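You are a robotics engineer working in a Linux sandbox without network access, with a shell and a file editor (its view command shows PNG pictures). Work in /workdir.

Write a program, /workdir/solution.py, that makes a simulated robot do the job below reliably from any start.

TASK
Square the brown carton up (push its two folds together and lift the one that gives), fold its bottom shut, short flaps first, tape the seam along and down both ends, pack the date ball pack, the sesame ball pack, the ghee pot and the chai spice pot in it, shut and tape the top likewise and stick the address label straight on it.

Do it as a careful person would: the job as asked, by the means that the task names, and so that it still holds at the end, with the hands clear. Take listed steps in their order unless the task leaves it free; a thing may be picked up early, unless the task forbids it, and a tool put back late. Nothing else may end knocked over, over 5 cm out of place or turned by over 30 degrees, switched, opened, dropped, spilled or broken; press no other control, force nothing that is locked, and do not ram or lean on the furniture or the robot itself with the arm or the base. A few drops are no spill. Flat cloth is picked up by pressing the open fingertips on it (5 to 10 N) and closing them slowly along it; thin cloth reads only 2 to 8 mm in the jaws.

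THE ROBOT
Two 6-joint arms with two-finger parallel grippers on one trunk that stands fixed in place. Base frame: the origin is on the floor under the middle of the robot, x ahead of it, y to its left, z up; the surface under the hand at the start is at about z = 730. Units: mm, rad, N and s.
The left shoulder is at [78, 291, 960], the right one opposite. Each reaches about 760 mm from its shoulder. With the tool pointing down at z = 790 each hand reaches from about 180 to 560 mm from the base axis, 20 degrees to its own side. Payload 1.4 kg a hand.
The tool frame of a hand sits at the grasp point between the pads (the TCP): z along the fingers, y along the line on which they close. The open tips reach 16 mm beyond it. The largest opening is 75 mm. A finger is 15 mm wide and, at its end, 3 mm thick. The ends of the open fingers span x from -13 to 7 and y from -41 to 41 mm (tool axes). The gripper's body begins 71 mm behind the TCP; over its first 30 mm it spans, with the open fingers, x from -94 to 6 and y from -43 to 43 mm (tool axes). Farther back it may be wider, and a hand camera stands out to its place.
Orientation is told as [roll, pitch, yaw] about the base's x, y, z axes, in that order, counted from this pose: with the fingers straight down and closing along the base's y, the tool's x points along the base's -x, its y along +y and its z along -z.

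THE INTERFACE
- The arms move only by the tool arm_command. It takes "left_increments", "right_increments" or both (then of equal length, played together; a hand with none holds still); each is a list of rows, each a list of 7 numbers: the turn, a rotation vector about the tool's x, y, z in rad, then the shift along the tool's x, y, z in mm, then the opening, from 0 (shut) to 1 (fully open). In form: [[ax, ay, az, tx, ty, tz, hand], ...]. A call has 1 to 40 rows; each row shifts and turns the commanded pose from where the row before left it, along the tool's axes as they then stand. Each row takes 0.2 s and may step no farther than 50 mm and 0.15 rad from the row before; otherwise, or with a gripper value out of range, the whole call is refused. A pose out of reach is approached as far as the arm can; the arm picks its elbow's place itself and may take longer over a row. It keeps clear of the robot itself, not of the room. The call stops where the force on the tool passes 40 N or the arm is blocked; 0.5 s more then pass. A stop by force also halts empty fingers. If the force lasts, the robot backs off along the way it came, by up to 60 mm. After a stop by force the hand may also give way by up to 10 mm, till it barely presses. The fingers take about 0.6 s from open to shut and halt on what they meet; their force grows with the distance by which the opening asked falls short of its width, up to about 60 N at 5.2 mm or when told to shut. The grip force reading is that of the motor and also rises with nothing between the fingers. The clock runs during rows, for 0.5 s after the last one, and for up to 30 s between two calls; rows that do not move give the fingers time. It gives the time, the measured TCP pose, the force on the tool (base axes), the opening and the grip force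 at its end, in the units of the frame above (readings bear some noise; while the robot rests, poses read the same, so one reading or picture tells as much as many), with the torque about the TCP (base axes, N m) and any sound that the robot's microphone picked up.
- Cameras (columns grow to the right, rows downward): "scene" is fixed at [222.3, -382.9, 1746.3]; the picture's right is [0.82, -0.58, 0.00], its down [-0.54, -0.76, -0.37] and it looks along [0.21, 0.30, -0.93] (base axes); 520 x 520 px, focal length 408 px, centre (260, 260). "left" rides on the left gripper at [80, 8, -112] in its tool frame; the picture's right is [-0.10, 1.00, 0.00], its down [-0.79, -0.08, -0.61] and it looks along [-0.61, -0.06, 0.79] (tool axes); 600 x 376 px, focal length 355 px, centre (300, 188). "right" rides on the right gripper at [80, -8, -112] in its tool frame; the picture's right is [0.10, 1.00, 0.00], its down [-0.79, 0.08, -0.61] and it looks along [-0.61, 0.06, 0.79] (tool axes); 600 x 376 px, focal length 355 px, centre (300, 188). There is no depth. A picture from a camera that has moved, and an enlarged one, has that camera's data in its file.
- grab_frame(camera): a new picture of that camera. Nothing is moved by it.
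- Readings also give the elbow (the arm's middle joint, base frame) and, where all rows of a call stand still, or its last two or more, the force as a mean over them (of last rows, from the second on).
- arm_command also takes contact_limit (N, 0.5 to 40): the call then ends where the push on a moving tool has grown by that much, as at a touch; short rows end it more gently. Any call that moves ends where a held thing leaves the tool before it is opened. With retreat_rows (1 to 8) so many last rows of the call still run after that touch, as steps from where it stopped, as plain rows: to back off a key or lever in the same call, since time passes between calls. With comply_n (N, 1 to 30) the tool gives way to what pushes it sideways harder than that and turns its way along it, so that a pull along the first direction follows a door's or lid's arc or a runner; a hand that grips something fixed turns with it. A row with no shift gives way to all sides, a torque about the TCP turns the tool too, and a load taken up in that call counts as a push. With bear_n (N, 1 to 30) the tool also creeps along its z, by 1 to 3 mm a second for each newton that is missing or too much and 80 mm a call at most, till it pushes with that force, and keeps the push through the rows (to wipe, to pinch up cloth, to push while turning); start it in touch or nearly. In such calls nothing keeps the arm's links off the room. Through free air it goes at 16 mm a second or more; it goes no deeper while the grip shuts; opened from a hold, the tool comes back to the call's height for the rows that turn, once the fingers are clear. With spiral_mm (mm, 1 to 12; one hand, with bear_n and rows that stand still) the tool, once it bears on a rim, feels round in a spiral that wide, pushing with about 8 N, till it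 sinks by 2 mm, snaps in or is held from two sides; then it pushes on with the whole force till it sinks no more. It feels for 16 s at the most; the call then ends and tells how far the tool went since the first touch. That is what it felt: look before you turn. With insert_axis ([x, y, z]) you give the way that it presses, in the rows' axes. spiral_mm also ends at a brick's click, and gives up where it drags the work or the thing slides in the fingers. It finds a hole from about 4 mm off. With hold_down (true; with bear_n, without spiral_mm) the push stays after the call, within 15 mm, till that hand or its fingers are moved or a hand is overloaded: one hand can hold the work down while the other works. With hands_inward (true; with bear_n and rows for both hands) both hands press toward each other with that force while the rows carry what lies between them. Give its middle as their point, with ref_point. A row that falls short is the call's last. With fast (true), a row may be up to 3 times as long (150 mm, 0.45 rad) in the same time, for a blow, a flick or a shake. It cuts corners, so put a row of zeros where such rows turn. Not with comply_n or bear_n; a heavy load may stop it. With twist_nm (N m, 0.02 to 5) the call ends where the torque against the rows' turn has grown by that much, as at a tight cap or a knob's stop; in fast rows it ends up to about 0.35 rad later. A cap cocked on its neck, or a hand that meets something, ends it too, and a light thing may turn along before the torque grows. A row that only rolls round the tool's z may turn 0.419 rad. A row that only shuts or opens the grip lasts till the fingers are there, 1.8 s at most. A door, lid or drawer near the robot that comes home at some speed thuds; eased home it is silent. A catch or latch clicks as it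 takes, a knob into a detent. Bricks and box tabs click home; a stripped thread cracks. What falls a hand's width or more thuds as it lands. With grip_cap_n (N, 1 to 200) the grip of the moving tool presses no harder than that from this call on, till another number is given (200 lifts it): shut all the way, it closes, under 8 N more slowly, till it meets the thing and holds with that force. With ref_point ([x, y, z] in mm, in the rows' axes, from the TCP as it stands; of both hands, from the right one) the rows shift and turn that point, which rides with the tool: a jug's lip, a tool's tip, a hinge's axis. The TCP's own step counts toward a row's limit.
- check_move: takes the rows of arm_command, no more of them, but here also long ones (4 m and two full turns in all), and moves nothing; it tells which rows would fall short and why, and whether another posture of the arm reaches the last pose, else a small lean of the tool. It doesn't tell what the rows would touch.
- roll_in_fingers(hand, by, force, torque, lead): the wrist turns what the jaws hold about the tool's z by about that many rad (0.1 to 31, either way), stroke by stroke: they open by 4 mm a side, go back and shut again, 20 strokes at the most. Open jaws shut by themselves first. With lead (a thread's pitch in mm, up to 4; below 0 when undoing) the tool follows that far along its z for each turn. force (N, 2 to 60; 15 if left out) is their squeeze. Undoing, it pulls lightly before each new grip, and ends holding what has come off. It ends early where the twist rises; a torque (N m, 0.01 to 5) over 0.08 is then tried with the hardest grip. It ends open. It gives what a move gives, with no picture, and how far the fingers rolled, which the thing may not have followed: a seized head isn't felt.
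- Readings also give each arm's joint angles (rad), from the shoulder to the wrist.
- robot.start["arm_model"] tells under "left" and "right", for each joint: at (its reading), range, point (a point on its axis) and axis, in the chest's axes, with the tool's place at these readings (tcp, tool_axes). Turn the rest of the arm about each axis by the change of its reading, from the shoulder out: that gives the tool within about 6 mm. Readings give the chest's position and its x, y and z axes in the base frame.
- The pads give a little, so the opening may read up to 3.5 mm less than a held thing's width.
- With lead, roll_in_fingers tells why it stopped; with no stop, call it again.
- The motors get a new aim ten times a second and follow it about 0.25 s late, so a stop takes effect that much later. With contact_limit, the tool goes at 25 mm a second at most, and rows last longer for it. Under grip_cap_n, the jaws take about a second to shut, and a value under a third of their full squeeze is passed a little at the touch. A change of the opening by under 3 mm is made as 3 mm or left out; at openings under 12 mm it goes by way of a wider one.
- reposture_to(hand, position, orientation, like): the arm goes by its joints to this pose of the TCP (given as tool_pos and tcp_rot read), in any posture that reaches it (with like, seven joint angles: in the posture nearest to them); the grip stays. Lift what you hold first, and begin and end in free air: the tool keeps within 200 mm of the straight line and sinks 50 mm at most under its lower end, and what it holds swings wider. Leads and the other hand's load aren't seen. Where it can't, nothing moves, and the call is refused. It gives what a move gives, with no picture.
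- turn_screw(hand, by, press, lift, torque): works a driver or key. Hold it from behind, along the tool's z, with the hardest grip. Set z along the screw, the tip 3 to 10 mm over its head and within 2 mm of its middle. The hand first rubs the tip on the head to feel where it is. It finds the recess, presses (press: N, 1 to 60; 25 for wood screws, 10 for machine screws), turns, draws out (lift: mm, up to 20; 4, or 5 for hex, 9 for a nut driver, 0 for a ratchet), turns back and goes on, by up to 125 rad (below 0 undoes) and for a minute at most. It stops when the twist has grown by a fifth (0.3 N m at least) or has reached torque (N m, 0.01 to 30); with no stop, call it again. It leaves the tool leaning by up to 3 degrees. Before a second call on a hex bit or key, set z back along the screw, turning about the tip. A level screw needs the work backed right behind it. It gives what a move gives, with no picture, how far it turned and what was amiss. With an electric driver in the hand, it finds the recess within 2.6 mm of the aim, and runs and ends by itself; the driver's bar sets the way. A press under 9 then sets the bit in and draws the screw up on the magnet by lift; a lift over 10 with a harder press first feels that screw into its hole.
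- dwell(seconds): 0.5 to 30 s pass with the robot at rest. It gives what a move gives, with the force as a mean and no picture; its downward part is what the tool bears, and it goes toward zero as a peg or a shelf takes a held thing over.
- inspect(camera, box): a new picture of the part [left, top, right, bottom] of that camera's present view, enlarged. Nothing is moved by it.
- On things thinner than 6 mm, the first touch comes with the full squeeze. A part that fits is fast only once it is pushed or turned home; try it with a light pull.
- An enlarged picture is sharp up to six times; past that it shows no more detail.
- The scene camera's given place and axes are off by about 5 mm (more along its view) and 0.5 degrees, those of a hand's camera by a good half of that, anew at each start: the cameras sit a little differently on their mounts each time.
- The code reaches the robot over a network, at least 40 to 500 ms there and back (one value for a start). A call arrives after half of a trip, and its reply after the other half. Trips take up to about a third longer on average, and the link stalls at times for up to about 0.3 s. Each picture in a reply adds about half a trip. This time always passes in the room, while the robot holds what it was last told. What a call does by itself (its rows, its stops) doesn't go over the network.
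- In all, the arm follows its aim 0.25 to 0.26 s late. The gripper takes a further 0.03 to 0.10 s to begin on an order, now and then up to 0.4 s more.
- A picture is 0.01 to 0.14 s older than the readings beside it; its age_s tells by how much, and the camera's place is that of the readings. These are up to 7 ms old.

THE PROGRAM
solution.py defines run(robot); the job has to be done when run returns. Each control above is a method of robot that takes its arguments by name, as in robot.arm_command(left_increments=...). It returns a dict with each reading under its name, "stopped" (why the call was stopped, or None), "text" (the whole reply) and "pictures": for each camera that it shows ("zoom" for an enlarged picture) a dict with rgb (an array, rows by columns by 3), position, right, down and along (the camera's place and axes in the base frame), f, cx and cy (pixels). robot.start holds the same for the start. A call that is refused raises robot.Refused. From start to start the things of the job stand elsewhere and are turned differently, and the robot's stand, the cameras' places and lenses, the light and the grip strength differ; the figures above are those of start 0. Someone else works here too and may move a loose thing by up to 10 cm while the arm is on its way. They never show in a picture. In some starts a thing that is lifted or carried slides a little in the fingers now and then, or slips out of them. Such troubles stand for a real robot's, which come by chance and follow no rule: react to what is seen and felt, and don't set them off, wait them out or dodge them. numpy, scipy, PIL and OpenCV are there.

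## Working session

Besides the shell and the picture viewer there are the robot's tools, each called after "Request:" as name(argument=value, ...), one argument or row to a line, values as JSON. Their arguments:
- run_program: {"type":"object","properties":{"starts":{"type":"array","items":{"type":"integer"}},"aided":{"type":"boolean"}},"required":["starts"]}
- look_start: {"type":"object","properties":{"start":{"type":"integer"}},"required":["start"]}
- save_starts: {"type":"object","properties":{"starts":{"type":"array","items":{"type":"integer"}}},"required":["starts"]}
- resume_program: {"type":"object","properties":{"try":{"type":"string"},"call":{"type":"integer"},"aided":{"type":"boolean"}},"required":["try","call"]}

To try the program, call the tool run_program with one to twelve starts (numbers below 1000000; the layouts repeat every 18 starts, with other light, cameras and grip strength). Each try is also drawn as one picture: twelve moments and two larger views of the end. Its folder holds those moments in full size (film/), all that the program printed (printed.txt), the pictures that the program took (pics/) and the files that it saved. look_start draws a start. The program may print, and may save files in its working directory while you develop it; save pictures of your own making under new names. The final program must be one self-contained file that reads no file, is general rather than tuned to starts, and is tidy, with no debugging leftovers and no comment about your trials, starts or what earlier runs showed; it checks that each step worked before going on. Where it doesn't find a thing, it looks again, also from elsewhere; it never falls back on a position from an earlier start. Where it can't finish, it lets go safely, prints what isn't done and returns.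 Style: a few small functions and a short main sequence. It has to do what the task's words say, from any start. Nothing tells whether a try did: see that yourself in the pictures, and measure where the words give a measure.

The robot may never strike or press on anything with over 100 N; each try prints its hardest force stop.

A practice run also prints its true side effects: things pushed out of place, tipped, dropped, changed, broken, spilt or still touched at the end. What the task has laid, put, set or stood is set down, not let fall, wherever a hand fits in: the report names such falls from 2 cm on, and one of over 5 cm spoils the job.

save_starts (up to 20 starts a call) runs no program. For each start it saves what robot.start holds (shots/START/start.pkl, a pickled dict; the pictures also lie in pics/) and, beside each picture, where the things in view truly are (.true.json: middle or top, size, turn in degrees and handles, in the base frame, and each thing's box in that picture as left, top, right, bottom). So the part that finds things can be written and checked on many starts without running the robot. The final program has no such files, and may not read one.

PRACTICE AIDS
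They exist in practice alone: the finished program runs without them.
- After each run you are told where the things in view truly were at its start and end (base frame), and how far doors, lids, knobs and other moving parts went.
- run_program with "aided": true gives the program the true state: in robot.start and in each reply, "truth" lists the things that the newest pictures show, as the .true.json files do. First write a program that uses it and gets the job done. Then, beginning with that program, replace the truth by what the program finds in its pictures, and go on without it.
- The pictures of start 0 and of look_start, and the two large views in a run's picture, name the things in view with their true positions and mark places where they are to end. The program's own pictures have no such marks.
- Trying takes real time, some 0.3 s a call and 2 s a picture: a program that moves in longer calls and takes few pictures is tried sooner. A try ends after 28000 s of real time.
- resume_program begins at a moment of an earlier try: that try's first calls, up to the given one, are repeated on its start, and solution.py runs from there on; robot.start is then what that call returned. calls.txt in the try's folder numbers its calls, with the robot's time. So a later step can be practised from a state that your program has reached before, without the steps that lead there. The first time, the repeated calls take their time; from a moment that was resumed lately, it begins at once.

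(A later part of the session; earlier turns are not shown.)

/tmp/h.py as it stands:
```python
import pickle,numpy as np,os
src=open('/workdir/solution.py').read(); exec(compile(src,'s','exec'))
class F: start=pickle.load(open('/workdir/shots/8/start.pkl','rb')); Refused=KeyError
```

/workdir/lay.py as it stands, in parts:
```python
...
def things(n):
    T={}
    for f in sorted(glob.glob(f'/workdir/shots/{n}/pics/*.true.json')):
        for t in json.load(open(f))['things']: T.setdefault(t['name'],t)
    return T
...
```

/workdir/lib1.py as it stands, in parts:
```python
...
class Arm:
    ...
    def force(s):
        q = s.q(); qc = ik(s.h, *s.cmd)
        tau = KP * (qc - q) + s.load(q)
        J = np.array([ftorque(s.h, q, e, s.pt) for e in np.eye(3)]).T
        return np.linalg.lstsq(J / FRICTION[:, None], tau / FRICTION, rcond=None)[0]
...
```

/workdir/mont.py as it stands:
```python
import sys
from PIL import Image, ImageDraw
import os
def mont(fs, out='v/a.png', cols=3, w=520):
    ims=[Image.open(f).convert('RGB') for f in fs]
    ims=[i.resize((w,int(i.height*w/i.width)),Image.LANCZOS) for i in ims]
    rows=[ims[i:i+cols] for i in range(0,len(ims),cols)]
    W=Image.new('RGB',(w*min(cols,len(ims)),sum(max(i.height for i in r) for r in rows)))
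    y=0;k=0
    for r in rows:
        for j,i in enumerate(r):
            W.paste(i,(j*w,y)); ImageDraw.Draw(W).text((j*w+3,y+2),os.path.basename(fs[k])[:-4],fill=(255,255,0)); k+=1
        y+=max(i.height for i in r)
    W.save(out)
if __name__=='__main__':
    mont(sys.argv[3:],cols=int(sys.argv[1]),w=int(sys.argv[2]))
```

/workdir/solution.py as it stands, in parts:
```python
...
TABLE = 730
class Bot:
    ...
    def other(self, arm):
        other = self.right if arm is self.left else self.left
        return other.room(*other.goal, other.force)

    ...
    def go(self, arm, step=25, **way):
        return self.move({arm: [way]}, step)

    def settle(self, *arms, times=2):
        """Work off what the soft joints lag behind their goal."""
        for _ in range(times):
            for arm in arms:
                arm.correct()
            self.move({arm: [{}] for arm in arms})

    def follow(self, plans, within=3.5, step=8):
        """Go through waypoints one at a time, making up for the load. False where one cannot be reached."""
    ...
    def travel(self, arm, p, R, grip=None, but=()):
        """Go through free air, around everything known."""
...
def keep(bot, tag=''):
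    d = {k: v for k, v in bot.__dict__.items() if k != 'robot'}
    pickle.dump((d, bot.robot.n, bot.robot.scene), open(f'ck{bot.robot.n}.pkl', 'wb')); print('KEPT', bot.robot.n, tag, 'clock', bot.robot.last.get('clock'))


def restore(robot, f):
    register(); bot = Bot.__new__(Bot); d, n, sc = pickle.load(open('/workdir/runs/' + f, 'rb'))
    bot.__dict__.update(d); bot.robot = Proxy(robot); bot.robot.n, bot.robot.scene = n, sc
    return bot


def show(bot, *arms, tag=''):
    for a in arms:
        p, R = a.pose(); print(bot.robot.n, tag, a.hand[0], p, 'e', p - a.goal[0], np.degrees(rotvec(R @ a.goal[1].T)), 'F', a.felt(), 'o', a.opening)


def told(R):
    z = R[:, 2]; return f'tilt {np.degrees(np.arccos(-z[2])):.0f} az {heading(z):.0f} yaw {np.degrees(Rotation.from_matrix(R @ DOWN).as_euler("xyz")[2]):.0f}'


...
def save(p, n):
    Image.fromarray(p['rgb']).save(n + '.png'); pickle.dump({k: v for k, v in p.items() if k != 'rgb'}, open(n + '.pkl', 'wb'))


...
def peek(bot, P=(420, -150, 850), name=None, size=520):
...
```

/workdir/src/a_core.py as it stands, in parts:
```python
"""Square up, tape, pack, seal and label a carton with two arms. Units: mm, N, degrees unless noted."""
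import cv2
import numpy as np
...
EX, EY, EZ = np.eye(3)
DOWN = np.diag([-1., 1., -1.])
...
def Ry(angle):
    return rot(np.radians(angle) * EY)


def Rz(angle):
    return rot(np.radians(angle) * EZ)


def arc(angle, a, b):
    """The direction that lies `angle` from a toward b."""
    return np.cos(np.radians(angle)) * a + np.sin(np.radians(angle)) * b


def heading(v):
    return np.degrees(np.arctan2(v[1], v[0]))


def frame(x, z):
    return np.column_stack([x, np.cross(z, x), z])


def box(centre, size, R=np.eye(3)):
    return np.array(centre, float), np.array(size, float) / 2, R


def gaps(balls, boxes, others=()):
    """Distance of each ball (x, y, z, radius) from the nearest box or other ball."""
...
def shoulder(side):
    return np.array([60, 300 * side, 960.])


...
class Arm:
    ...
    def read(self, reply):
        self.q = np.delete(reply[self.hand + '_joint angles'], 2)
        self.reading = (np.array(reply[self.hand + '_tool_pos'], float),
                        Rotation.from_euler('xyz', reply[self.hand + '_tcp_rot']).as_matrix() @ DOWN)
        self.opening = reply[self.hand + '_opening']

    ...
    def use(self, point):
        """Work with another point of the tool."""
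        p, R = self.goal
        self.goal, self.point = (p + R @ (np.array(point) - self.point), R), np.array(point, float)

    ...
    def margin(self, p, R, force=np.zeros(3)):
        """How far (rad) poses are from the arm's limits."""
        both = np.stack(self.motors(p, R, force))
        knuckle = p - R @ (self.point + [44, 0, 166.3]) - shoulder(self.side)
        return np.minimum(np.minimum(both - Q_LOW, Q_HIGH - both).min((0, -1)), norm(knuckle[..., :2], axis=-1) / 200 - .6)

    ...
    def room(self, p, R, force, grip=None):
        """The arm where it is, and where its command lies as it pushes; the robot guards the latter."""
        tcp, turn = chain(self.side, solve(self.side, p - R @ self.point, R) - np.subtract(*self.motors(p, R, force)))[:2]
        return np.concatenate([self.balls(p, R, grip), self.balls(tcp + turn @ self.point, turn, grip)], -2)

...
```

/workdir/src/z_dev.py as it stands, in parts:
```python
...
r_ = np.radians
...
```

View /workdir/v/a.png

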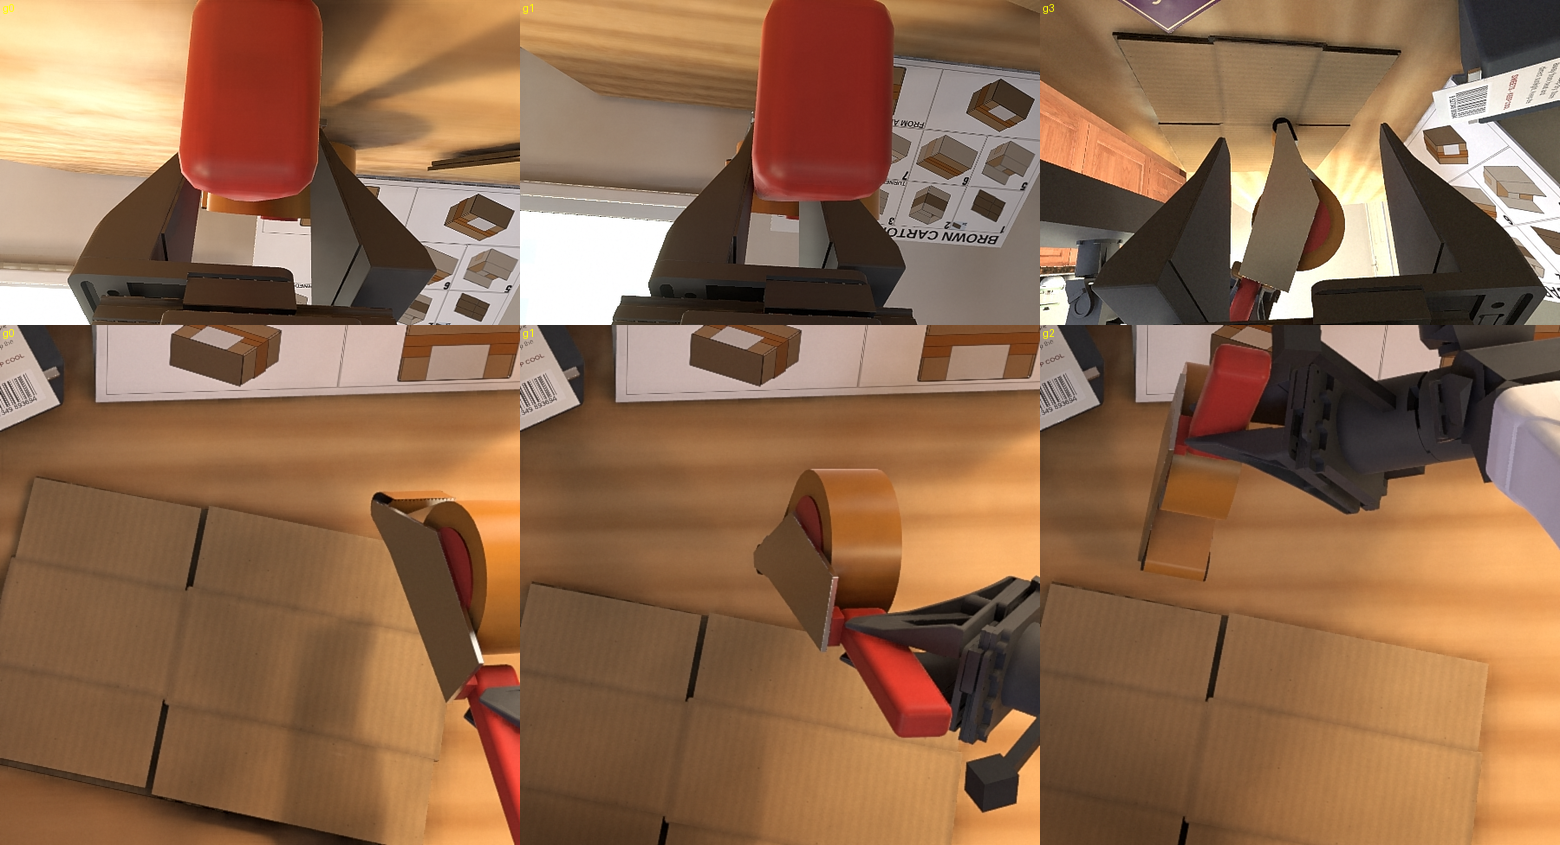

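```bash
cd /workdir && cat > src/e_gun.py <<'E'


# ---------------------------------------------------------------- picking and placing

class Thing:
    """A loose thing, made of boxes (centre, size) in its own frame."""

    def __init__(self, name, parts, mass, heavy=(0, 0, 0)):
        self.name, self.parts, self.mass, self.heavy = name, parts, mass, np.array(heavy, float)
        self.centre = self.axes = None

    def boxes(self):
        return [box(self.centre + self.axes @ np.array(at, float), size, self.axes) for at, size in self.parts]

    def balls(self):
        found = []
        for at, size in self.parts:
            r = min(min(size) / 2, 18)
            steps = [np.linspace(r - s / 2, s / 2 - r, int((s - 2 * r) / 30 + 1.9)) for s in size]
            found += [(*(np.array(p) + at), r + 2) for p in itertools.product(*steps)]
        return np.array(found)


def hold(arm, thing, at, turn):
    """Note that the TCP holds a thing at this point of it, with these axes."""
    balls = thing.balls()
    arm.grasp = at, turn
    arm.held = np.column_stack([(balls[:, :3] - at) @ turn, balls[:, 3]])
    arm.mass, arm.centre = thing.mass, (thing.heavy - at) @ turn


def pick(bot, arm, thing, at, turn, opening):
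    p, R = thing.centre + thing.axes @ at, thing.axes @ turn
    arm.use(np.zeros(3))
    bot.travel(arm, p + 75 * EZ, R, opening / 75)
    bot.settle(arm, times=1)
    bot.follow({arm: [dict(p=p + 25 * EZ), dict(p=p)]}, 1.5, 12)
    show(bot, arm, tag='open')
    bot.go(arm, grip=0)
    show(bot, arm, tag='shut')
    del bot.things[thing.name]
    hold(arm, thing, at, turn)
    arm.force, arm.trim = 9.81 * thing.mass * -EZ, np.zeros(6)
    bot.go(arm, 10, p=p + 30 * EZ, force=0)
    bot.go(arm, p=p + 90 * EZ)
    show(bot, arm, tag='up')


def place(bot, arm, thing, centre, axes, opening):
    at, turn = arm.grasp
    p, R = centre + axes @ at, axes @ turn
    arm.use(np.zeros(3))
    bot.travel(arm, p + 70 * EZ, R)
    bot.follow({arm: [dict(p=p + 12 * EZ)]}, 1.5, 12)
    bot.go(arm, 4, p=p - 2 * EZ)
    arm.mass, arm.held = 0, np.zeros((0, 4))
    bot.go(arm, 4)
    show(bot, arm, tag='down')
    bot.go(arm, grip=opening / 75)
    bot.go(arm, 15, p=p + 80 * EZ)
    thing.centre, thing.axes = centre, axes
    bot.things[thing.name] = thing.boxes()


# ---------------------------------------------------------------- taping

GUN = [((-90, -16.5, 0), (126, 22, 36)), ((35, 8, 0), (100, 100, 56)), ((112, -32, 0), (60, 40, 56))]
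ROLLER = np.array([141.5, -50.5, 0])
FOREHAND = np.array([-52, -16.5, -2]), Ry(-45) @ DOWN
BACKHAND = np.array([-44, -16.5, -2]), Ry(-20) @ Rz(180) @ DOWN


def turn_gun(bot, gun):
    """Lay the gun where the wrist can take it backhand."""
    way = -48
    axes = Rz(way + 92)
    pick(bot, bot.right, gun, *FOREHAND, 55)
    centre = shoulder(-1) + Rz(way) @ [380, 0, 0] - axes @ FOREHAND[0]
    place(bot, bot.right, gun, np.append(centre[:2], TABLE + 29), axes, 55)


def gun_way(bot, s, pitch, force=0, off=0):
    """The roller at the length s of the seam, counted from its middle, round the edges and down the ends."""
    carton = bot.carton
    along, up = carton.axes[:, 0], carton.axes[:, 2]
    turn = np.clip(abs(s) - 114, 0, 20) * 4.5 * np.sign(s)
    normal = arc(turn, up, along)
    p = carton.at(np.clip(s, -114, 114), 0, 54 - max(abs(s) - 134, 0)) + (12 + off) * normal
    R = frame(arc(pitch, up, -along), np.cross(up, along)) @ bot.right.grasp[1]
    return dict(p=p, R=R, force=-force * normal, bear=normal * (force > 0))
E
sed -i 's/^import cv2/import itertools\n\nimport cv2/' src/a_core.py
cat > mk.sh <<'E'
#!/bin/bash
cd /workdir; cat src/[a-z]_*.py exp.py > solution.py
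E
cat > exp.py <<'E'
def gt(bot, P, name):
    peek(bot, P, name, 420)
    for t in bot.robot.truth or []:
        if 'carton' not in t['name'] and ('tape' in t['name']): print('   ', {k: v for k, v in t.items() if k != 'box'})

def run(robot):
    bot = restore(robot, '044_start8/ck194.pkl'); l, r = bot.arms
    gun = bot.gun = Thing('red tape gun', GUN, .5, (25, 0, 0)); gun.centre, gun.axes = np.array([395, -492, 759.]), Rz(0)
    bot.things[gun.name] = gun.boxes()
    turn_gun(bot, gun); print(gun.centre, heading(gun.axes[:, 0])); gt(bot, gun.centre, 'g0'); keep(bot)
    pick(bot, r, gun, *BACKHAND, 55); gt(bot, gun.centre, 'g1'); save(bot.robot.grab_frame(camera='right')['pictures']['right'], 'h1')
    r.use((ROLLER - r.grasp[0]) @ r.grasp[1])
    for s, pitch in ((-184, 184), (-134, 182), (-114, 175), (-50, 165), (50, 150), (114, 135), (134, 128), (184, 128), (184, 144)):
        w = gun_way(bot, s, pitch, 8); print(s, pitch, w['p'], told(w['R']), f"m {r.margin(w['p'], w['R'], w['force']):.2f}", gaps(r.room(w['p'], w['R'], w['force']), (), bot.other(r)).min())
    w = gun_way(bot, -184, 184, 0, 35)
    bot.travel(r, w['p'], w['R']); bot.settle(r); show(bot, r); gt(bot, w['p'] + 60 * EZ, 'g2'); keep(bot)
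E
./mk.sh; python3 dry.py
```

```text
[ 340.2 -534.4  759. ] 43.99999999999999
KEPT 207  clock 21
-184 184 [ 462.1 -263.   859.8] tilt 70 az 14 yaw 1 m 0.60 81.85720825195312
-134 182 [ 462.2 -263.1  909.8] tilt 70 az 13 yaw 7 m 0.79 63.034568786621094
-114 175 [ 459.6 -251.4  921.9] tilt 70 az 11 yaw 26 m 0.73 125.42410278320312
-50 165 [ 445.6 -189.   922. ] tilt 71 az 7 yaw 48 m 0.75 40.15827178955078
50 150 [423.8 -91.4 922.3] tilt 73 az 2 yaw 66 m 0.45 -52.47230529785156
114 135 [409.9 -28.9 922.5] tilt 76 az -2 yaw 75 m 0.20 -69.76541709899902
134 128 [407.2 -17.2 910.5] tilt 78 az -3 yaw 78 m -0.11 -67.28768539428711
184 128 [407.1 -17.1 860.5] tilt 78 az -3 yaw 78 m -0.11 -51.63068389892578
184 144 [407.1 -17.1 860.5] tilt 74 az 1 yaw 71 m 0.03 -57.86970329284668
KEPT 218  clock 44
dry time 0.3 sim 43.6
```

Request:
resume_program(
  try="044_start8",
  call=194,
  aided=true,
)

```text
start 8: the program ran to its end; ended at 372 s after 31 calls; force stops 0; side effects: post carton back bottom is still touched; post carton front bottom is still touched; post gun is still touched; picture: runs/045_start8/film.png
truly, at the start (base frame, mm): brown carton middle [397.0, -88.0, 732.0], turned -104.0 degrees; date ball pack middle [422.0, 142.0, 761.0], turned -153.0 degrees; brown carton inside top [354.0, -77.0, 808.0], turned -104.0 degrees; sesame ball pack middle [383.0, 217.0, 761.0], turned -153.0 degrees; ghee pot middle [380.0, 322.0, 763.0], turned -153.0 degrees; chai spice pot middle [300.0, 281.0, 761.0], turned -153.0 degrees; address label middle [612.0, 22.0, 805.0], turned -66.0 degrees; order board middle [376.0, 231.0, 736.0], turned -153.0 degrees; brown carton front bottom flap middle [311.0, -66.0, 732.0], turned to 0.0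 degrees (shut 90.0, open 0.0); brown carton left bottom flap middle [323.0, -33.0, 738.0], turned to 0.0 degrees (shut 90.0, open 0.0); brown carton left wall middle [405.0, -54.0, 738.0], turned to 2.0 degrees (shut 90.0, open 0.0); brown carton back bottom flap middle [273.0, -211.0, 741.0], turned to 0.0 degrees (shut 90.0, open 0.0); brown carton back wall middle [360.0, -233.0, 741.0], turned to 178.0 degrees (shut 90.0, open 0.0); brown carton left top flap middle [488.0, -75.0, 738.0], turned to 0.0 degrees (shut 90.0, open 0.0); brown carton front top flap middle [483.0, -110.0, 732.0], turned to 0.0 degrees (shut 90.0, open 0.0); brown carton back top flap middle [446.0, -255.0, 741.0], turned to 0.0 degrees (shut 90.0, open 0.0)
truly, at the end (base frame, mm): brown carton middle [359.0, -155.0, 856.0], turned -76.0 degrees; date ball pack middle [422.0, 142.0, 761.0], turned -153.0 degrees; sesame ball pack middle [383.0, 217.0, 761.0], turned -153.0 degrees; address label middle [612.0, 22.0, 805.0], turned -66.0 degrees; brown carton left bottom flap middle [416.0, -69.0, 903.0], turned to 90.0 degrees (shut 90.0, open 0.0); red tape gun middle [486.0, -349.0, 997.0], turned 103.0 degrees; brown carton left wall middle [409.0, -31.0, 856.0], turned to 87.6 degrees (shut 90.0, open 0.0); brown carton front bottom flap middle [396.0, -146.0, 907.0], turned to 90.3 degrees (shut 90.0, open 0.0); brown carton back bottom flap middle [473.0, -134.0, 907.0], turned to 90.3 degrees (shut 90.0, open 0.0); brown carton back wall middle [510.0, -125.0, 856.0], turned to 92.4 degrees (shut 90.0, open 0.0); brown carton right bottom flap middle [453.0, -211.0, 902.0], turned to 91.8 degrees (shut 90.0, open 0.0); brown carton left top flap middle [409.0, -32.0, 771.0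], turned to 1.0 degrees (shut 90.0, open 0.0); brown carton front top flap middle [361.0, -155.0, 768.0], turned to 1.9 degrees (shut 90.0, open 0.0); brown carton right wall middle [461.0, -249.0, 856.0], turned to 87.6 degrees (shut 90.0, open 0.0); brown carton right top flap middle [461.0, -249.0, 772.0], turned to -0.0 degrees (shut 90.0, open 0.0); label feeder middle [636.0, 32.0, 767.0], turned -66.0 degrees
truly, parts that move: brown carton front bottom flap turns from 90 (shut) to 0 (open) degrees: 0 at the start, 0 to 90.6 on the way, 90.3 at the end; brown carton left bottom flap turns from 90 (shut) to 0 (open) degrees: 0 at the start, 0 to 111.7 on the way, 90 at the end; brown carton left wall turns from 90 (shut) to 0 (open) degrees: 2 at the start, 2 to 87.6 on the way, 87.6 at the end; brown carton back bottom flap turns from 90 (shut) to 0 (open) degrees: 0 at the start, -5 to 90.3 on the way, 90.3 at the end; brown carton back wall turns from 90 (shut) to 0 (open) degrees: 178 at the start, 92.4 to 178 on the way, 92.4 at the end; brown carton left top flap turns from 90 (shut) to 0 (open) degrees: 0 at the start, 0 to 1.1 on the way, 1 at the end; brown carton front top flap turns from 90 (shut) to 0 (open) degrees: 0 at the start, 0 to 5.3 on the way, 1.9 at the end; brown carton back top flap turns from 90 (shut) to 0 (open) degrees: 0 at the start, -0.6 to 2.9 on the way, 0.3 at the end
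198 open r [ 342.8 -508.2  757.1] e [-0.2  0.3  0.1] [-0.  -0.1  0.1] F [ 1.5 -0.3 -1.7] o 54.6
199 shut r [ 342.9 -508.3  757. ] e [-0.1  0.2 -0. ] [ 0.   0.1 -0.1] F [ 1.6 -0.2 -1.6] o 21.8
201 up r [ 343.3 -507.4  847. ] e [ 0.3  1.1 -0. ] [-0.1 -0.1  0.1] F [-0.7  0.6  0.3] o 21.8
207 down r [ 316.  -584.1  756.1] e [ 1.7 -1.7  1.1] [-0.3 -0.4 -0.3] F [ 0.  -0.3 -0.9] o 21.8
[ 340.2 -534.4  759. ] 43.99999999999999
  T 210 g0 C[359, -155, 856] y-76 t90 bB90 bT0 bW92 fB90 fT2 lB90 lW88 rB92 rW88
    {'name': 'red tape gun', 'centre': [340.0, -529.0, 759.0], 'size': [307.0, 125.0, 58.0], 'yaw': 43.0, 'tilt': 0, 'foot_top_z': [730.0, 788.0], 'handles': [[283.0, -605.0, 759.0]]}
KEPT 210  clock 345.4
216 open r [ 321.  -576.3  757. ] e [ 1.   0.5 -0. ] [-0.1 -0.   0.2] F [-0.5  0.   0.8] o 55.0
217 shut r [ 320.  -577.2  756.9] e [-0.  -0.4 -0.1] [ 0.  -0.1 -0.1] F [-0.5  0.1  0.5] o 21.8
219 up r [ 319.2 -574.   845.9] e [-0.8  2.8 -1.1] [ 0.7  0.5 -0.1] F [-0.4 -0.1  0.7] o 21.8
  T 220 g1 C[359, -155, 856] y-76 t90 bB90 bT0 bW92 fB90 fT2 lB90 lW88 rB92 rW88
    {'name': 'red tape gun', 'centre': [338.0, -523.0, 848.0], 'size': [307.0, 125.0, 58.0], 'yaw': 43.0, 'tilt': 0, 'foot_top_z': [818.0, 878.0], 'handles': [[281.0, -599.0, 848.0]]}
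-184 184 [ 462.1 -263.   859.8] tilt 70 az 14 yaw 1 m 0.60 81.85720825195312
-134 182 [ 462.2 -263.1  909.8] tilt 70 az 13 yaw 7 m 0.79 63.034568786621094
-114 175 [ 459.6 -251.4  921.9] tilt 70 az 11 yaw 26 m 0.73 125.42410278320312
-50 165 [ 445.6 -189.   922. ] tilt 71 az 7 yaw 48 m 0.75 40.15827178955078
50 150 [423.8 -91.4 922.3] tilt 73 az 2 yaw 66 m 0.45 -52.47230529785156
114 135 [409.9 -28.9 922.5] tilt 76 az -2 yaw 75 m 0.20 -69.76541709899902
134 128 [407.2 -17.2 910.5] tilt 78 az -3 yaw 78 m -0.11 -67.28768539428711
184 128 [407.1 -17.1 860.5] tilt 78 az -3 yaw 78 m -0.11 -51.63068389892578
184 144 [407.1 -17.1 860.5] tilt 74 az 1 yaw 71 m 0.03 -57.86970329284668
224  r [ 467.4 -295.5  859.2] e [-2.3  1.7 -0.5] [0.  0.2 0.4] F [-1.4 -0.2  1.3] o 21.8
  T 225 g2 C[359, -155, 856] y-76 t90 bB90 bT0 bW92 fB90 fT2 lB90 lW88 rB92 rT-0 rW88
    {'name': 'red tape gun', 'centre': [486.0, -349.0, 997.0], 'size': [307.0, 125.0, 58.0], 'yaw': 103.0, 'tilt': 90, 'foot_top_z': [840.0, 1154.0], 'handles': [[484.0, -338.0, 1091.0]]}
KEPT 225  clock 371.8
```

```bash
cd /workdir && python3 mont.py 2 520 runs/045_start8/g0.png runs/045_start8/g1.png runs/045_start8/h1.png runs/045_start8/g2.png
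```

```text
(no output)
```

View /workdir/v/a.png

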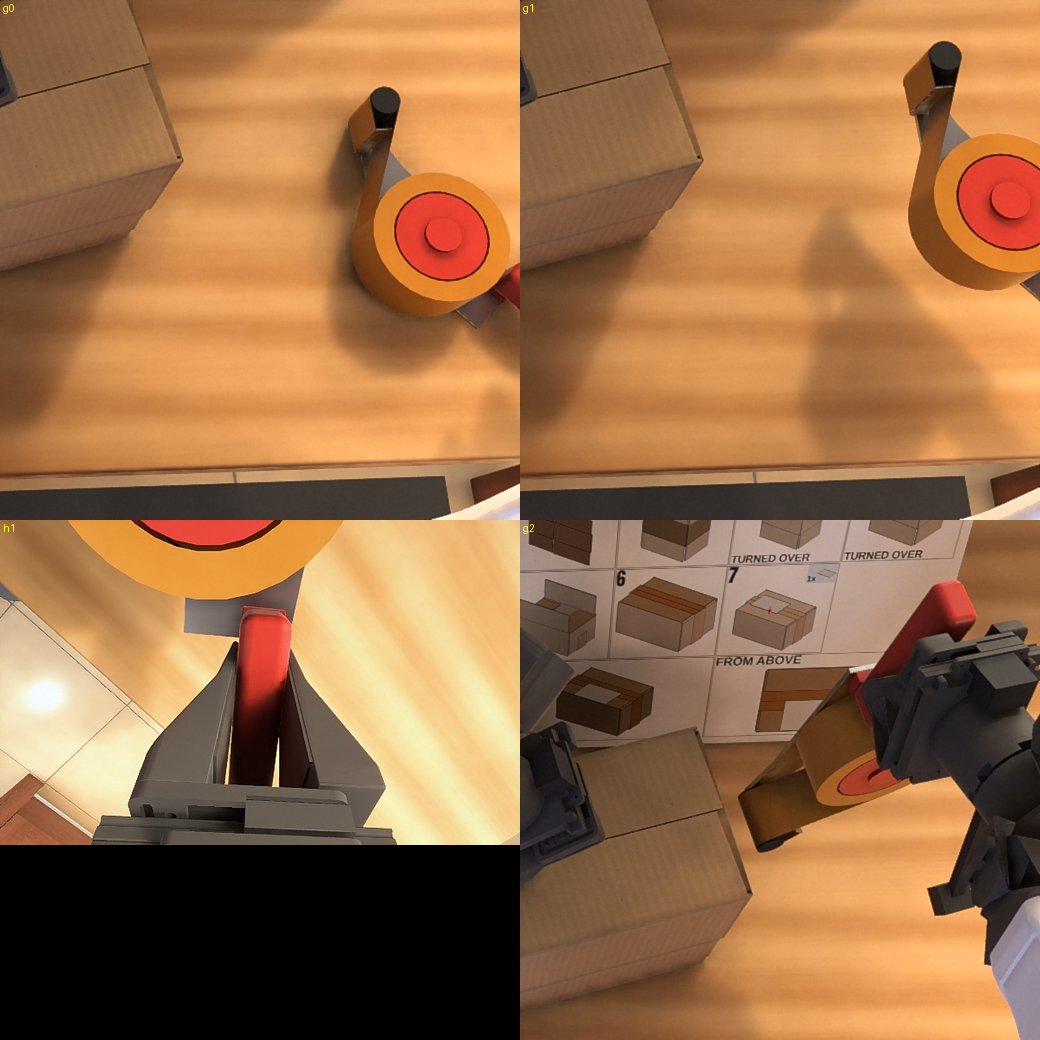

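```bash
cd /workdir && cat > exp.py <<'E'
def gt(bot, P, name):
    peek(bot, P, name, 360)
    for t in bot.robot.truth or []:
        if 'carton' not in t['name'] and ('tape' in t['name']): print('   ', {k: v for k, v in t.items() if k not in ('box', 'size', 'handles', 'foot_top_z')})

def run(robot):
    bot = restore(robot, '045_start8/ck225.pkl'); l, r = bot.arms; c = bot.carton
    P = c.at(-70, 0, 54)
    bot.follow({r: [gun_way(bot, -184, 184, 0, 8)]}, 2); show(bot, r)
    for f in (2, 5):
        bot.go(r, 4, **gun_way(bot, -184, 184, f)); show(bot, l, r)
    gt(bot, P, 'a0'); keep(bot)
    for i, (s, pitch) in enumerate(((-160, 184), (-134, 184), (-124, 182), (-114, 178), (-85, 172), (-55, 168))):
        bot.go(r, 4, **gun_way(bot, s, pitch, 5 if s < -114 else 9)); show(bot, l, r, tag=s)
        gt(bot, P, f'b{i}')
    keep(bot)
E
./mk.sh; python3 dry.py
```

```text
KEPT 228  clock 5
KEPT 234  clock 20
dry time 0.1 sim 19.6
```

Request:
resume_program(
  try="045_start8",
  call=225,
  aided=true,
)

```text
start 8: the program ran to its end; ended at 395 s after 16 calls; force stops 0; side effects: post carton back bottom is still touched; post carton front bottom is still touched; post gun is still touched; picture: runs/046_start8/film.png
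truly, at the start (base frame, mm): brown carton middle [397.0, -88.0, 732.0], turned -104.0 degrees; date ball pack middle [422.0, 142.0, 761.0], turned -153.0 degrees; brown carton inside top [354.0, -77.0, 808.0], turned -104.0 degrees; sesame ball pack middle [383.0, 217.0, 761.0], turned -153.0 degrees; ghee pot middle [380.0, 322.0, 763.0], turned -153.0 degrees; chai spice pot middle [300.0, 281.0, 761.0], turned -153.0 degrees; address label middle [612.0, 22.0, 805.0], turned -66.0 degrees; order board middle [376.0, 231.0, 736.0], turned -153.0 degrees; brown carton front bottom flap middle [311.0, -66.0, 732.0], turned to 0.0 degrees (shut 90.0, open 0.0); brown carton left bottom flap middle [323.0, -33.0, 738.0], turned to 0.0 degrees (shut 90.0, open 0.0); brown carton left wall middle [405.0, -54.0, 738.0], turned to 2.0 degrees (shut 90.0, open 0.0); brown carton back bottom flap middle [273.0, -211.0, 741.0], turned to 0.0 degrees (shut 90.0, open 0.0); brown carton back wall middle [360.0, -233.0, 741.0], turned to 178.0 degrees (shut 90.0, open 0.0); brown carton left top flap middle [488.0, -75.0, 738.0], turned to 0.0 degrees (shut 90.0, open 0.0); brown carton front top flap middle [483.0, -110.0, 732.0], turned to 0.0 degrees (shut 90.0, open 0.0); brown carton back top flap middle [446.0, -255.0, 741.0], turned to 0.0 degrees (shut 90.0, open 0.0)
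truly, at the end (base frame, mm): brown carton middle [359.0, -154.0, 856.0], turned -77.0 degrees; date ball pack middle [422.0, 142.0, 761.0], turned -153.0 degrees; brown carton inside top [434.0, -137.0, 901.0], turned -77.0 degrees; sesame ball pack middle [383.0, 217.0, 761.0], turned -153.0 degrees; address label middle [612.0, 22.0, 805.0], turned -66.0 degrees; brown carton left bottom flap middle [416.0, -68.0, 903.0], turned to 90.1 degrees (shut 90.0, open 0.0); red tape gun middle [425.0, -266.0, 1014.0], turned -114.0 degrees; brown carton left wall middle [409.0, -31.0, 856.0], turned to 87.6 degrees (shut 90.0, open 0.0); brown carton front bottom flap middle [396.0, -146.0, 907.0], turned to 90.3 degrees (shut 90.0, open 0.0); brown carton back bottom flap middle [473.0, -133.0, 907.0], turned to 90.3 degrees (shut 90.0, open 0.0); brown carton back wall middle [510.0, -125.0, 856.0], turned to 92.4 degrees (shut 90.0, open 0.0); brown carton right bottom flap middle [453.0, -211.0, 902.0], turned to 91.8 degrees (shut 90.0, open 0.0); brown carton left top flap middle [409.0, -31.0, 771.0], turned to 1.0 degrees (shut 90.0, open 0.0); brown carton front top flap middle [360.0, -154.0, 768.0], turned to 1.8 degrees (shut 90.0, open 0.0); brown carton right wall middle [461.0, -248.0, 857.0], turned to 87.6 degrees (shut 90.0, open 0.0); label feeder middle [636.0, 32.0, 767.0], turned -66.0 degrees
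truly, parts that move: brown carton front bottom flap turns from 90 (shut) to 0 (open) degrees: 0 at the start, 0 to 90.3 on the way, 90.3 at the end; brown carton left bottom flap turns from 90 (shut) to 0 (open) degrees: 0 at the start, 0 to 90.1 on the way, 90.1 at the end; brown carton left wall turns from 90 (shut) to 0 (open) degrees: 2 at the start, 2 to 87.6 on the way, 87.6 at the end; brown carton back bottom flap turns from 90 (shut) to 0 (open) degrees: 0 at the start, 0 to 90.3 on the way, 90.3 at the end; brown carton back wall turns from 90 (shut) to 0 (open) degrees: 178 at the start, 92.4 to 178 on the way, 92.4 at the end; brown carton left top flap turns from 90 (shut) to 0 (open) degrees: 0 at the start, 0 to 1.1 on the way, 1 at the end; brown carton front top flap turns from 90 (shut) to 0 (open) degrees: 0 at the start, 0 to 2 on the way, 1.8 at the end; brown carton back top flap turns from 90 (shut) to 0 (open) degrees: 0 at the start, 0 to 0 on the way, 0 at the end
  -0.5] F [-3.   4.4  1.4] o 21.8
  T 229 a0 C[359, -155, 856] y-76 t90 bB90 bW92 fB90 fT2 lB90 lT1 lW88 rB92 rW88
    {'name': 'red tape gun', 'centre': [480.0, -319.0, 998.0], 'yaw': 98.0, 'tilt': 90}
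KEPT 229  clock 377.7
  !! 230 heard: rip
230 -160 l [423.6 -85.2 913.3] e [-1.2  0.7  3.3] [-0.2 -0.  -0. ] F [  2.1  -2.1 -19.9] o 46.0
230 -160 r [ 458.2 -265.7  878.5] e [-3.9 -2.7 -5.3] [ 0.1  1.  -0.7] F [-3.2  4.3  2.3] o 21.8
  T 231 b0 C[359, -155, 856] y-76 t90 bB90 bW92 fB90 fT2 lB90 lT1 lW88 rB92 rW88
    {'name': 'red tape gun', 'centre': [478.0, -320.0, 1016.0], 'yaw': 112.0, 'tilt': 89}
  !! 232 heard: rip
232 -134 l [423.6 -85.2 913.3] e [-1.2  0.7  3.3] [-0.2 -0.  -0. ] F [  2.1  -2.1 -19.9] o 46.0
232 -134 r [ 457.8 -265.1  904.1] e [-4.4 -2.  -5.7] [ 0.1  1.  -0.7] F [-3.4  4.2  2.3] o 21.8
  T 233 b1 C[359, -155, 856] y-76 t90 bB90 bW92 fB90 fT2 lB90 lT1 lW88 rB92 rW88
    {'name': 'red tape gun', 'centre': [477.0, -320.0, 1041.0], 'yaw': 111.0, 'tilt': 89}
234 -124 l [423.6 -85.2 913.3] e [-1.2  0.7  3.3] [-0.2 -0.  -0. ] F [  2.1  -2.1 -19.9] o 46.0
234 -124 r [ 445.4 -267.2  900.3] e [-16.   -7.5 -18. ] [-0.8  3.4 -1. ] F [-2.1  3.6  0. ] o 21.8
  T 235 b2 C[359, -155, 856] y-76 t90 bB90 bW92 fB90 fT2 lB90 lT1 lW88 rB92 rW88
    {'name': 'red tape gun', 'centre': [469.0, -316.0, 1038.0], 'yaw': 169.0, 'tilt': 86}
  !! 236 heard: snap
236 -114 l [423.5 -85.2 913.3] e [-1.3  0.6  3.3] [-0.3  0.   0.1] F [  2.1  -2.2 -20. ] o 46.0
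236 -114 r [ 399.8 -272.8  865.7] e [-59.8 -21.3 -56.2] [-3.3 12.1 -1.2] F [-1.4  1.   0.5] o 21.8
  T 237 b3 C[359, -155, 856] y-76 t90 bB90 bW92 fB90 fT2 lB90 lT1 lW88 rB92 rW88
    {'name': 'red tape gun', 'centre': [442.0, -308.0, 1003.0], 'yaw': -153.0, 'tilt': 77}
238 -85 l [423.2 -84.9 912.6] e [-1.6  1.   2.6] [-0.2  0.1  0.1] F [  2.1  -2.1 -19.9] o 46.0
238 -85 r [ 392.2 -273.   864.3] e [-61.1 -49.9 -57.6] [-7.9 12.5 -2.6] F [-1.9  3.1  0.8] o 21.8
  T 239 b4 C[359, -155, 856] y-76 t90 bB90 bW92 fB90 fT2 lB90 lT1 lW88 rB92 rW88
    {'name': 'red tape gun', 'centre': [433.0, -283.0, 1006.0], 'yaw': -125.0, 'tilt': 76}
240 -55 l [423.2 -84.9 912.6] e [-1.6  1.   2.6] [-0.2  0.1  0.1] F [  2.1  -2.1 -19.9] o 46.0
240 -55 r [ 388.1 -274.7  871.7] e [-58.6 -80.9 -50.3] [-12.2  11.4  -5.4] F [-2.2  5.  -0. ] o 21.8
  T 241 b5 C[359, -154, 856] y-77 t90 bB90 bW92 fB90 fT2 lB90 lT1 lW88 rB92 rW88
    {'name': 'red tape gun', 'centre': [425.0, -266.0, 1014.0], 'yaw': -114.0, 'tilt': 76}
KEPT 241  clock 394.5
```

```bash
cd /workdir && head -12 runs/046_start8/printed.txt; cd runs/046_start8; python3 ../../mont.py 3 480 a0.png b0.png b1.png b2.png b3.png b5.png; cp v/a.png ../../v/a.png 2>/dev/null; cat ../../mont.py
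```

```text
226  r [ 464.8 -270.4  859.8] e [ 1.   0.4 -0. ] [-0.1 -0.   0.6] F [-2.  -0.5  1.7] o 21.8
227  l [423.6 -85.2 913.3] e [-1.2  0.7  3.3] [-0.2 -0.  -0. ] F [  2.1  -2.1 -19.9] o 46.0
227  r [ 463.  -264.5  860.6] e [ 1.  -1.5  0.8] [-0.2 -0.  -0.4] F [-2.6  1.6  1.9] o 21.8
  !! 228 heard: rip
228  l [423.6 -85.2 913.3] e [-1.2  0.7  3.3] [-0.2 -0.  -0. ] F [  2.1  -2.1 -19.9] o 46.0
228  r [ 462.4 -264.6  860.4] e [ 0.3 -1.6  0.6] [ 0.1 -0.  -0.5] F [-3.   4.4  1.4] o 21.8
  T 229 a0 C[359, -155, 856] y-76 t90 bB90 bW92 fB90 fT2 lB90 lT1 lW88 rB92 rW88
    {'name': 'red tape gun', 'centre': [480.0, -319.0, 998.0], 'yaw': 98.0, 'tilt': 90}
KEPT 229  clock 377.7
  !! 230 heard: rip
230 -160 l [423.6 -85.2 913.3] e [-1.2  0.7  3.3] [-0.2 -0.  -0. ] F [  2.1  -2.1 -19.9] o 46.0
230 -160 r [ 458.2 -265.7  878.5] e [-3.9 -2.7 -5.3] [ 0.1  1.  -0.7] F [-3.2  4.3  2.3] o 21.8
import sys
from PIL import Image, ImageDraw
import os
def mont(fs, out='v/a.png', cols=3, w=520):
    ims=[Image.open(f).convert('RGB') for f in fs]
    ims=[i.resize((w,int(i.height*w/i.width)),Image.LANCZOS) for i in ims]
    rows=[ims[i:i+cols] for i in range(0,len(ims),cols)]
    W=Image.new('RGB',(w*min(cols,len(ims)),sum(max(i.height for i in r) for r in rows)))
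    y=0;k=0
    for r in rows:
        for j,i in enumerate(r):
            W.paste(i,(j*w,y)); ImageDraw.Draw(W).text((j*w+3,y+2),os.path.basename(fs[k])[:-4],fill=(255,255,0)); k+=1
        y+=max(i.height for i in r)
    W.save(out)
if __name__=='__main__':
    mont(sys.argv[3:],cols=int(sys.argv[1]),w=int(sys.argv[2]))Traceback (most recent call last):
  File "/workdir/runs/046_start8/../../mont.py", line 16, in <module>
    mont(sys.argv[3:],cols=int(sys.argv[1]),w=int(sys.argv[2]))
    ~~~~^^^^^^^^^^^^^^^^^^^^^^^^^^^^^^^^^^^^^^^^^^^^^^^^^^^^^^^
  File "/workdir/runs/046_start8/../../mont.py", line 14, in mont
    W.save(out)
    ~~~~~~^^^^^
    fp = builtins.open(filename, "w+b")
FileNotFoundError: [Errno 2] No such file or directory: 'v/a.png'
```

View /workdir/v/a.png

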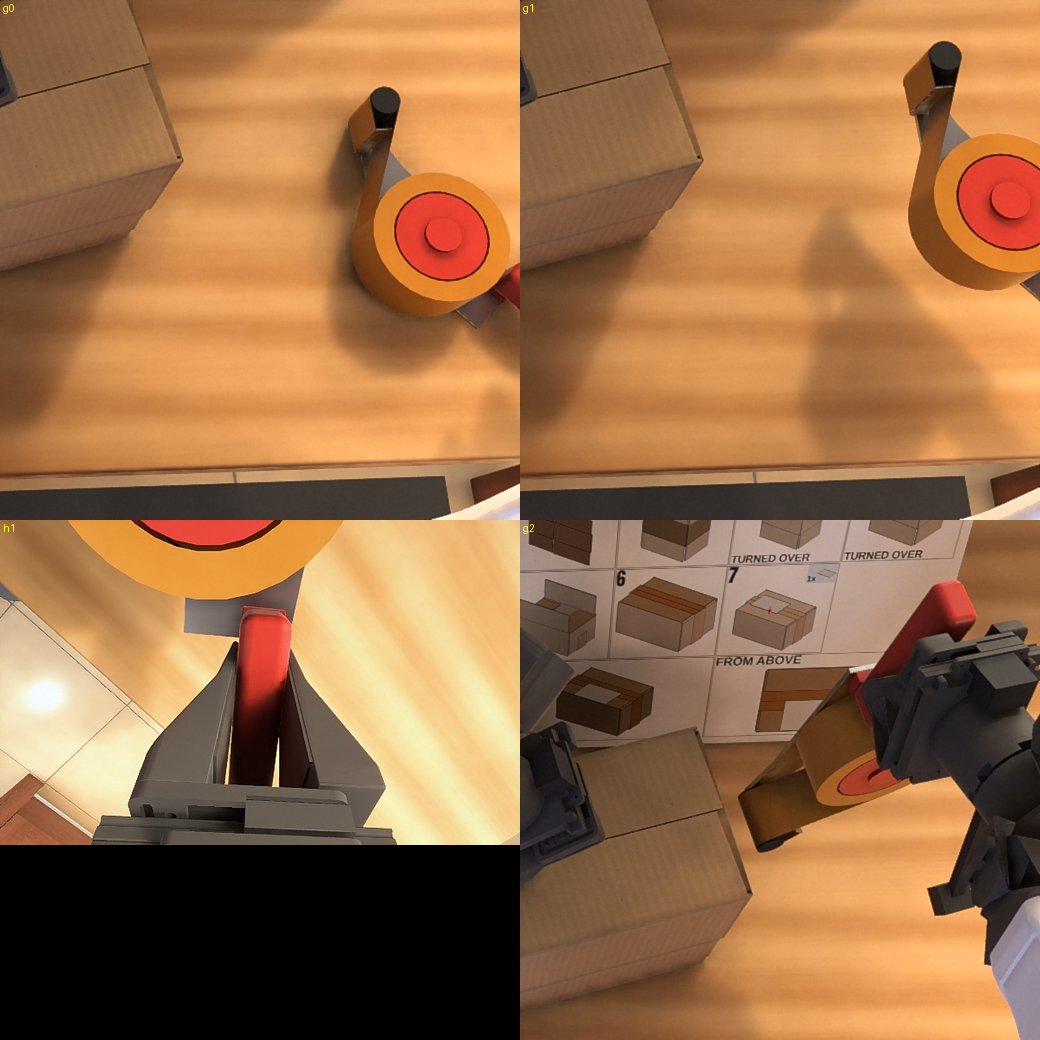

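```bash
cd /workdir && cat > m.sh <<'E'
#!/bin/bash
# m.sh run cols width names...
cd /workdir; d=$(ls -d runs/$1_*); c=$2; w=$3; shift 3; f=""; for n in "$@"; do f="$f $d/$n.png"; done; python3 mont.py $c $w $f
E
chmod +x m.sh; ./m.sh 046 3 440 a0 b0 b1 b2 b3 b5
```

```text
(no output)
```

View /workdir/v/a.png

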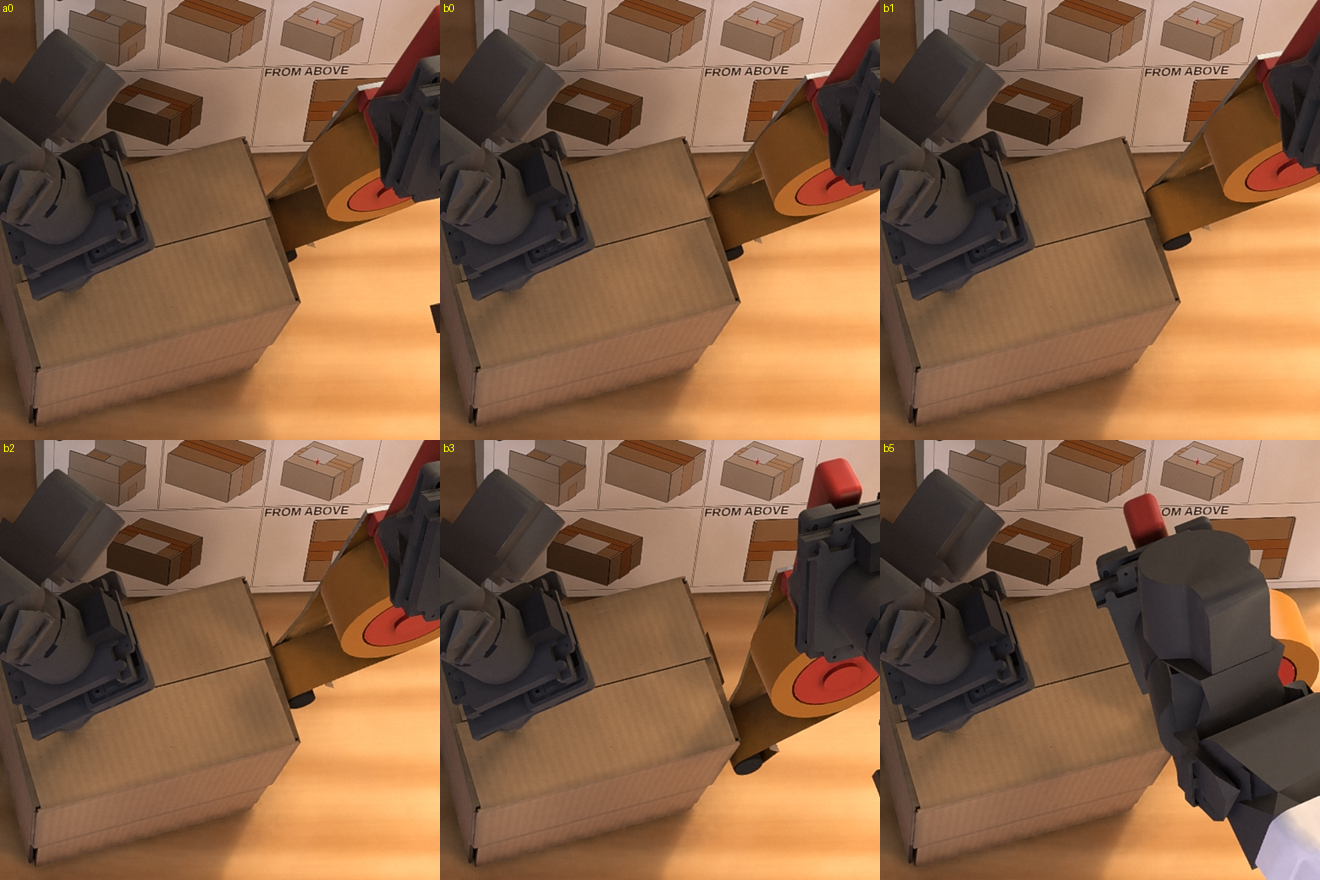

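```bash
cd /workdir
cat > t2.py <<'E'
exec(open('/tmp/h.py').read())
bot=restore(F,'045_start8/ck225.pkl'); l,r=bot.arms
def best(c,yaw,H,grip):
    at,turn=grip; r.point=(ROLLER-at)@turn; r.centre=(np.array([25,0,0])-at)@turn
    t=Rz(yaw)[:,0]; out=[]
    for x,z,n,lo,hi in ((-126,-50,-t,184,230),(-126,0,-t,184,230),(-100,12,EZ,110,215),(0,12,EZ,110,215),(100,12,EZ,110,215),(126,0,t,40,126),(126,-50,t,40,126),(126,-50,t,145,146)):
        ps=np.arange(lo,hi+1,4.); P=np.r_[c,H]+x*t+z*EZ
        Rs=np.array([frame(arc(p,EZ,-t),np.cross(EZ,t))@turn for p in ps]); m=r.margin(P,Rs,-4*n*(lo!=145))
        out.append((m.max(),ps[m.argmax()]))
    return out
res=[]
for flip in (0,1):
  for beta in (-30,0,20,35,50):
    gx=-44 if flip and beta>=0 else -52 if beta>=35 else -100
    grip=np.array([gx,-16.5,-2]),Ry(-beta)@Rz(180*flip)@DOWN
    for yaw in range(0,360,15):
      for c in itertools.product((360,420,480),(-260,-190,-120,-50)):
        m=min(min(a for a,_ in best(c,yaw,H,grip)) for H in (910,838))
        res.append((m,flip,beta,yaw,c))
import collections
D=collections.defaultdict(list)
for m,flip,beta,yaw,c in res:
    if m>.03: D[flip,beta,yaw].append((c,round(m,2)))
for k,v in D.items(): print(k,' '.join(f'{c[0]},{c[1]}:{m}' for c,m in v))
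E
time python3 t2.py
```

```text
(1, 0, 90) 420,-260:0.13 480,-260:0.23 480,-190:0.13 480,-120:0.09 480,-50:0.09
(1, 0, 105) 360,-190:0.08 420,-260:0.03 420,-190:0.2 420,-120:0.11 420,-50:0.07 480,-260:0.07 480,-190:0.25 480,-120:0.23 480,-50:0.2
(1, 0, 120) 360,-120:0.17 360,-50:0.11 420,-120:0.17 420,-50:0.24 480,-120:0.18 480,-50:0.31
(1, 0, 135) 360,-50:0.14 420,-50:0.11 480,-50:0.09
(1, 20, 105) 480,-260:0.13 480,-190:0.06
(1, 20, 120) 420,-260:0.1 420,-190:0.06 420,-120:0.04 480,-260:0.26 480,-190:0.22 480,-120:0.17 480,-50:0.14
(1, 20, 135) 360,-50:0.04 420,-190:0.13 420,-120:0.18 420,-50:0.18 480,-190:0.2 480,-120:0.36 480,-50:0.33
(1, 20, 150) 360,-120:0.1 360,-50:0.17 420,-120:0.09 420,-50:0.32 480,-120:0.09 480,-50:0.37
(1, 20, 165) 360,-50:0.06
(1, 35, 120) 480,-260:0.1 480,-190:0.05
(1, 35, 135) 420,-260:0.04 420,-190:0.03 480,-190:0.15 480,-120:0.15 480,-50:0.13
(1, 35, 150) 420,-120:0.13 420,-50:0.15 480,-120:0.13 480,-50:0.2
(1, 35, 165) 360,-50:0.12 420,-50:0.06 480,-50:0.1
(1, 50, 120) 420,-260:0.04
(1, 50, 135) 480,-50:0.06
real	1m4.346s
user	1m4.380s
sys	0m0.080s
```

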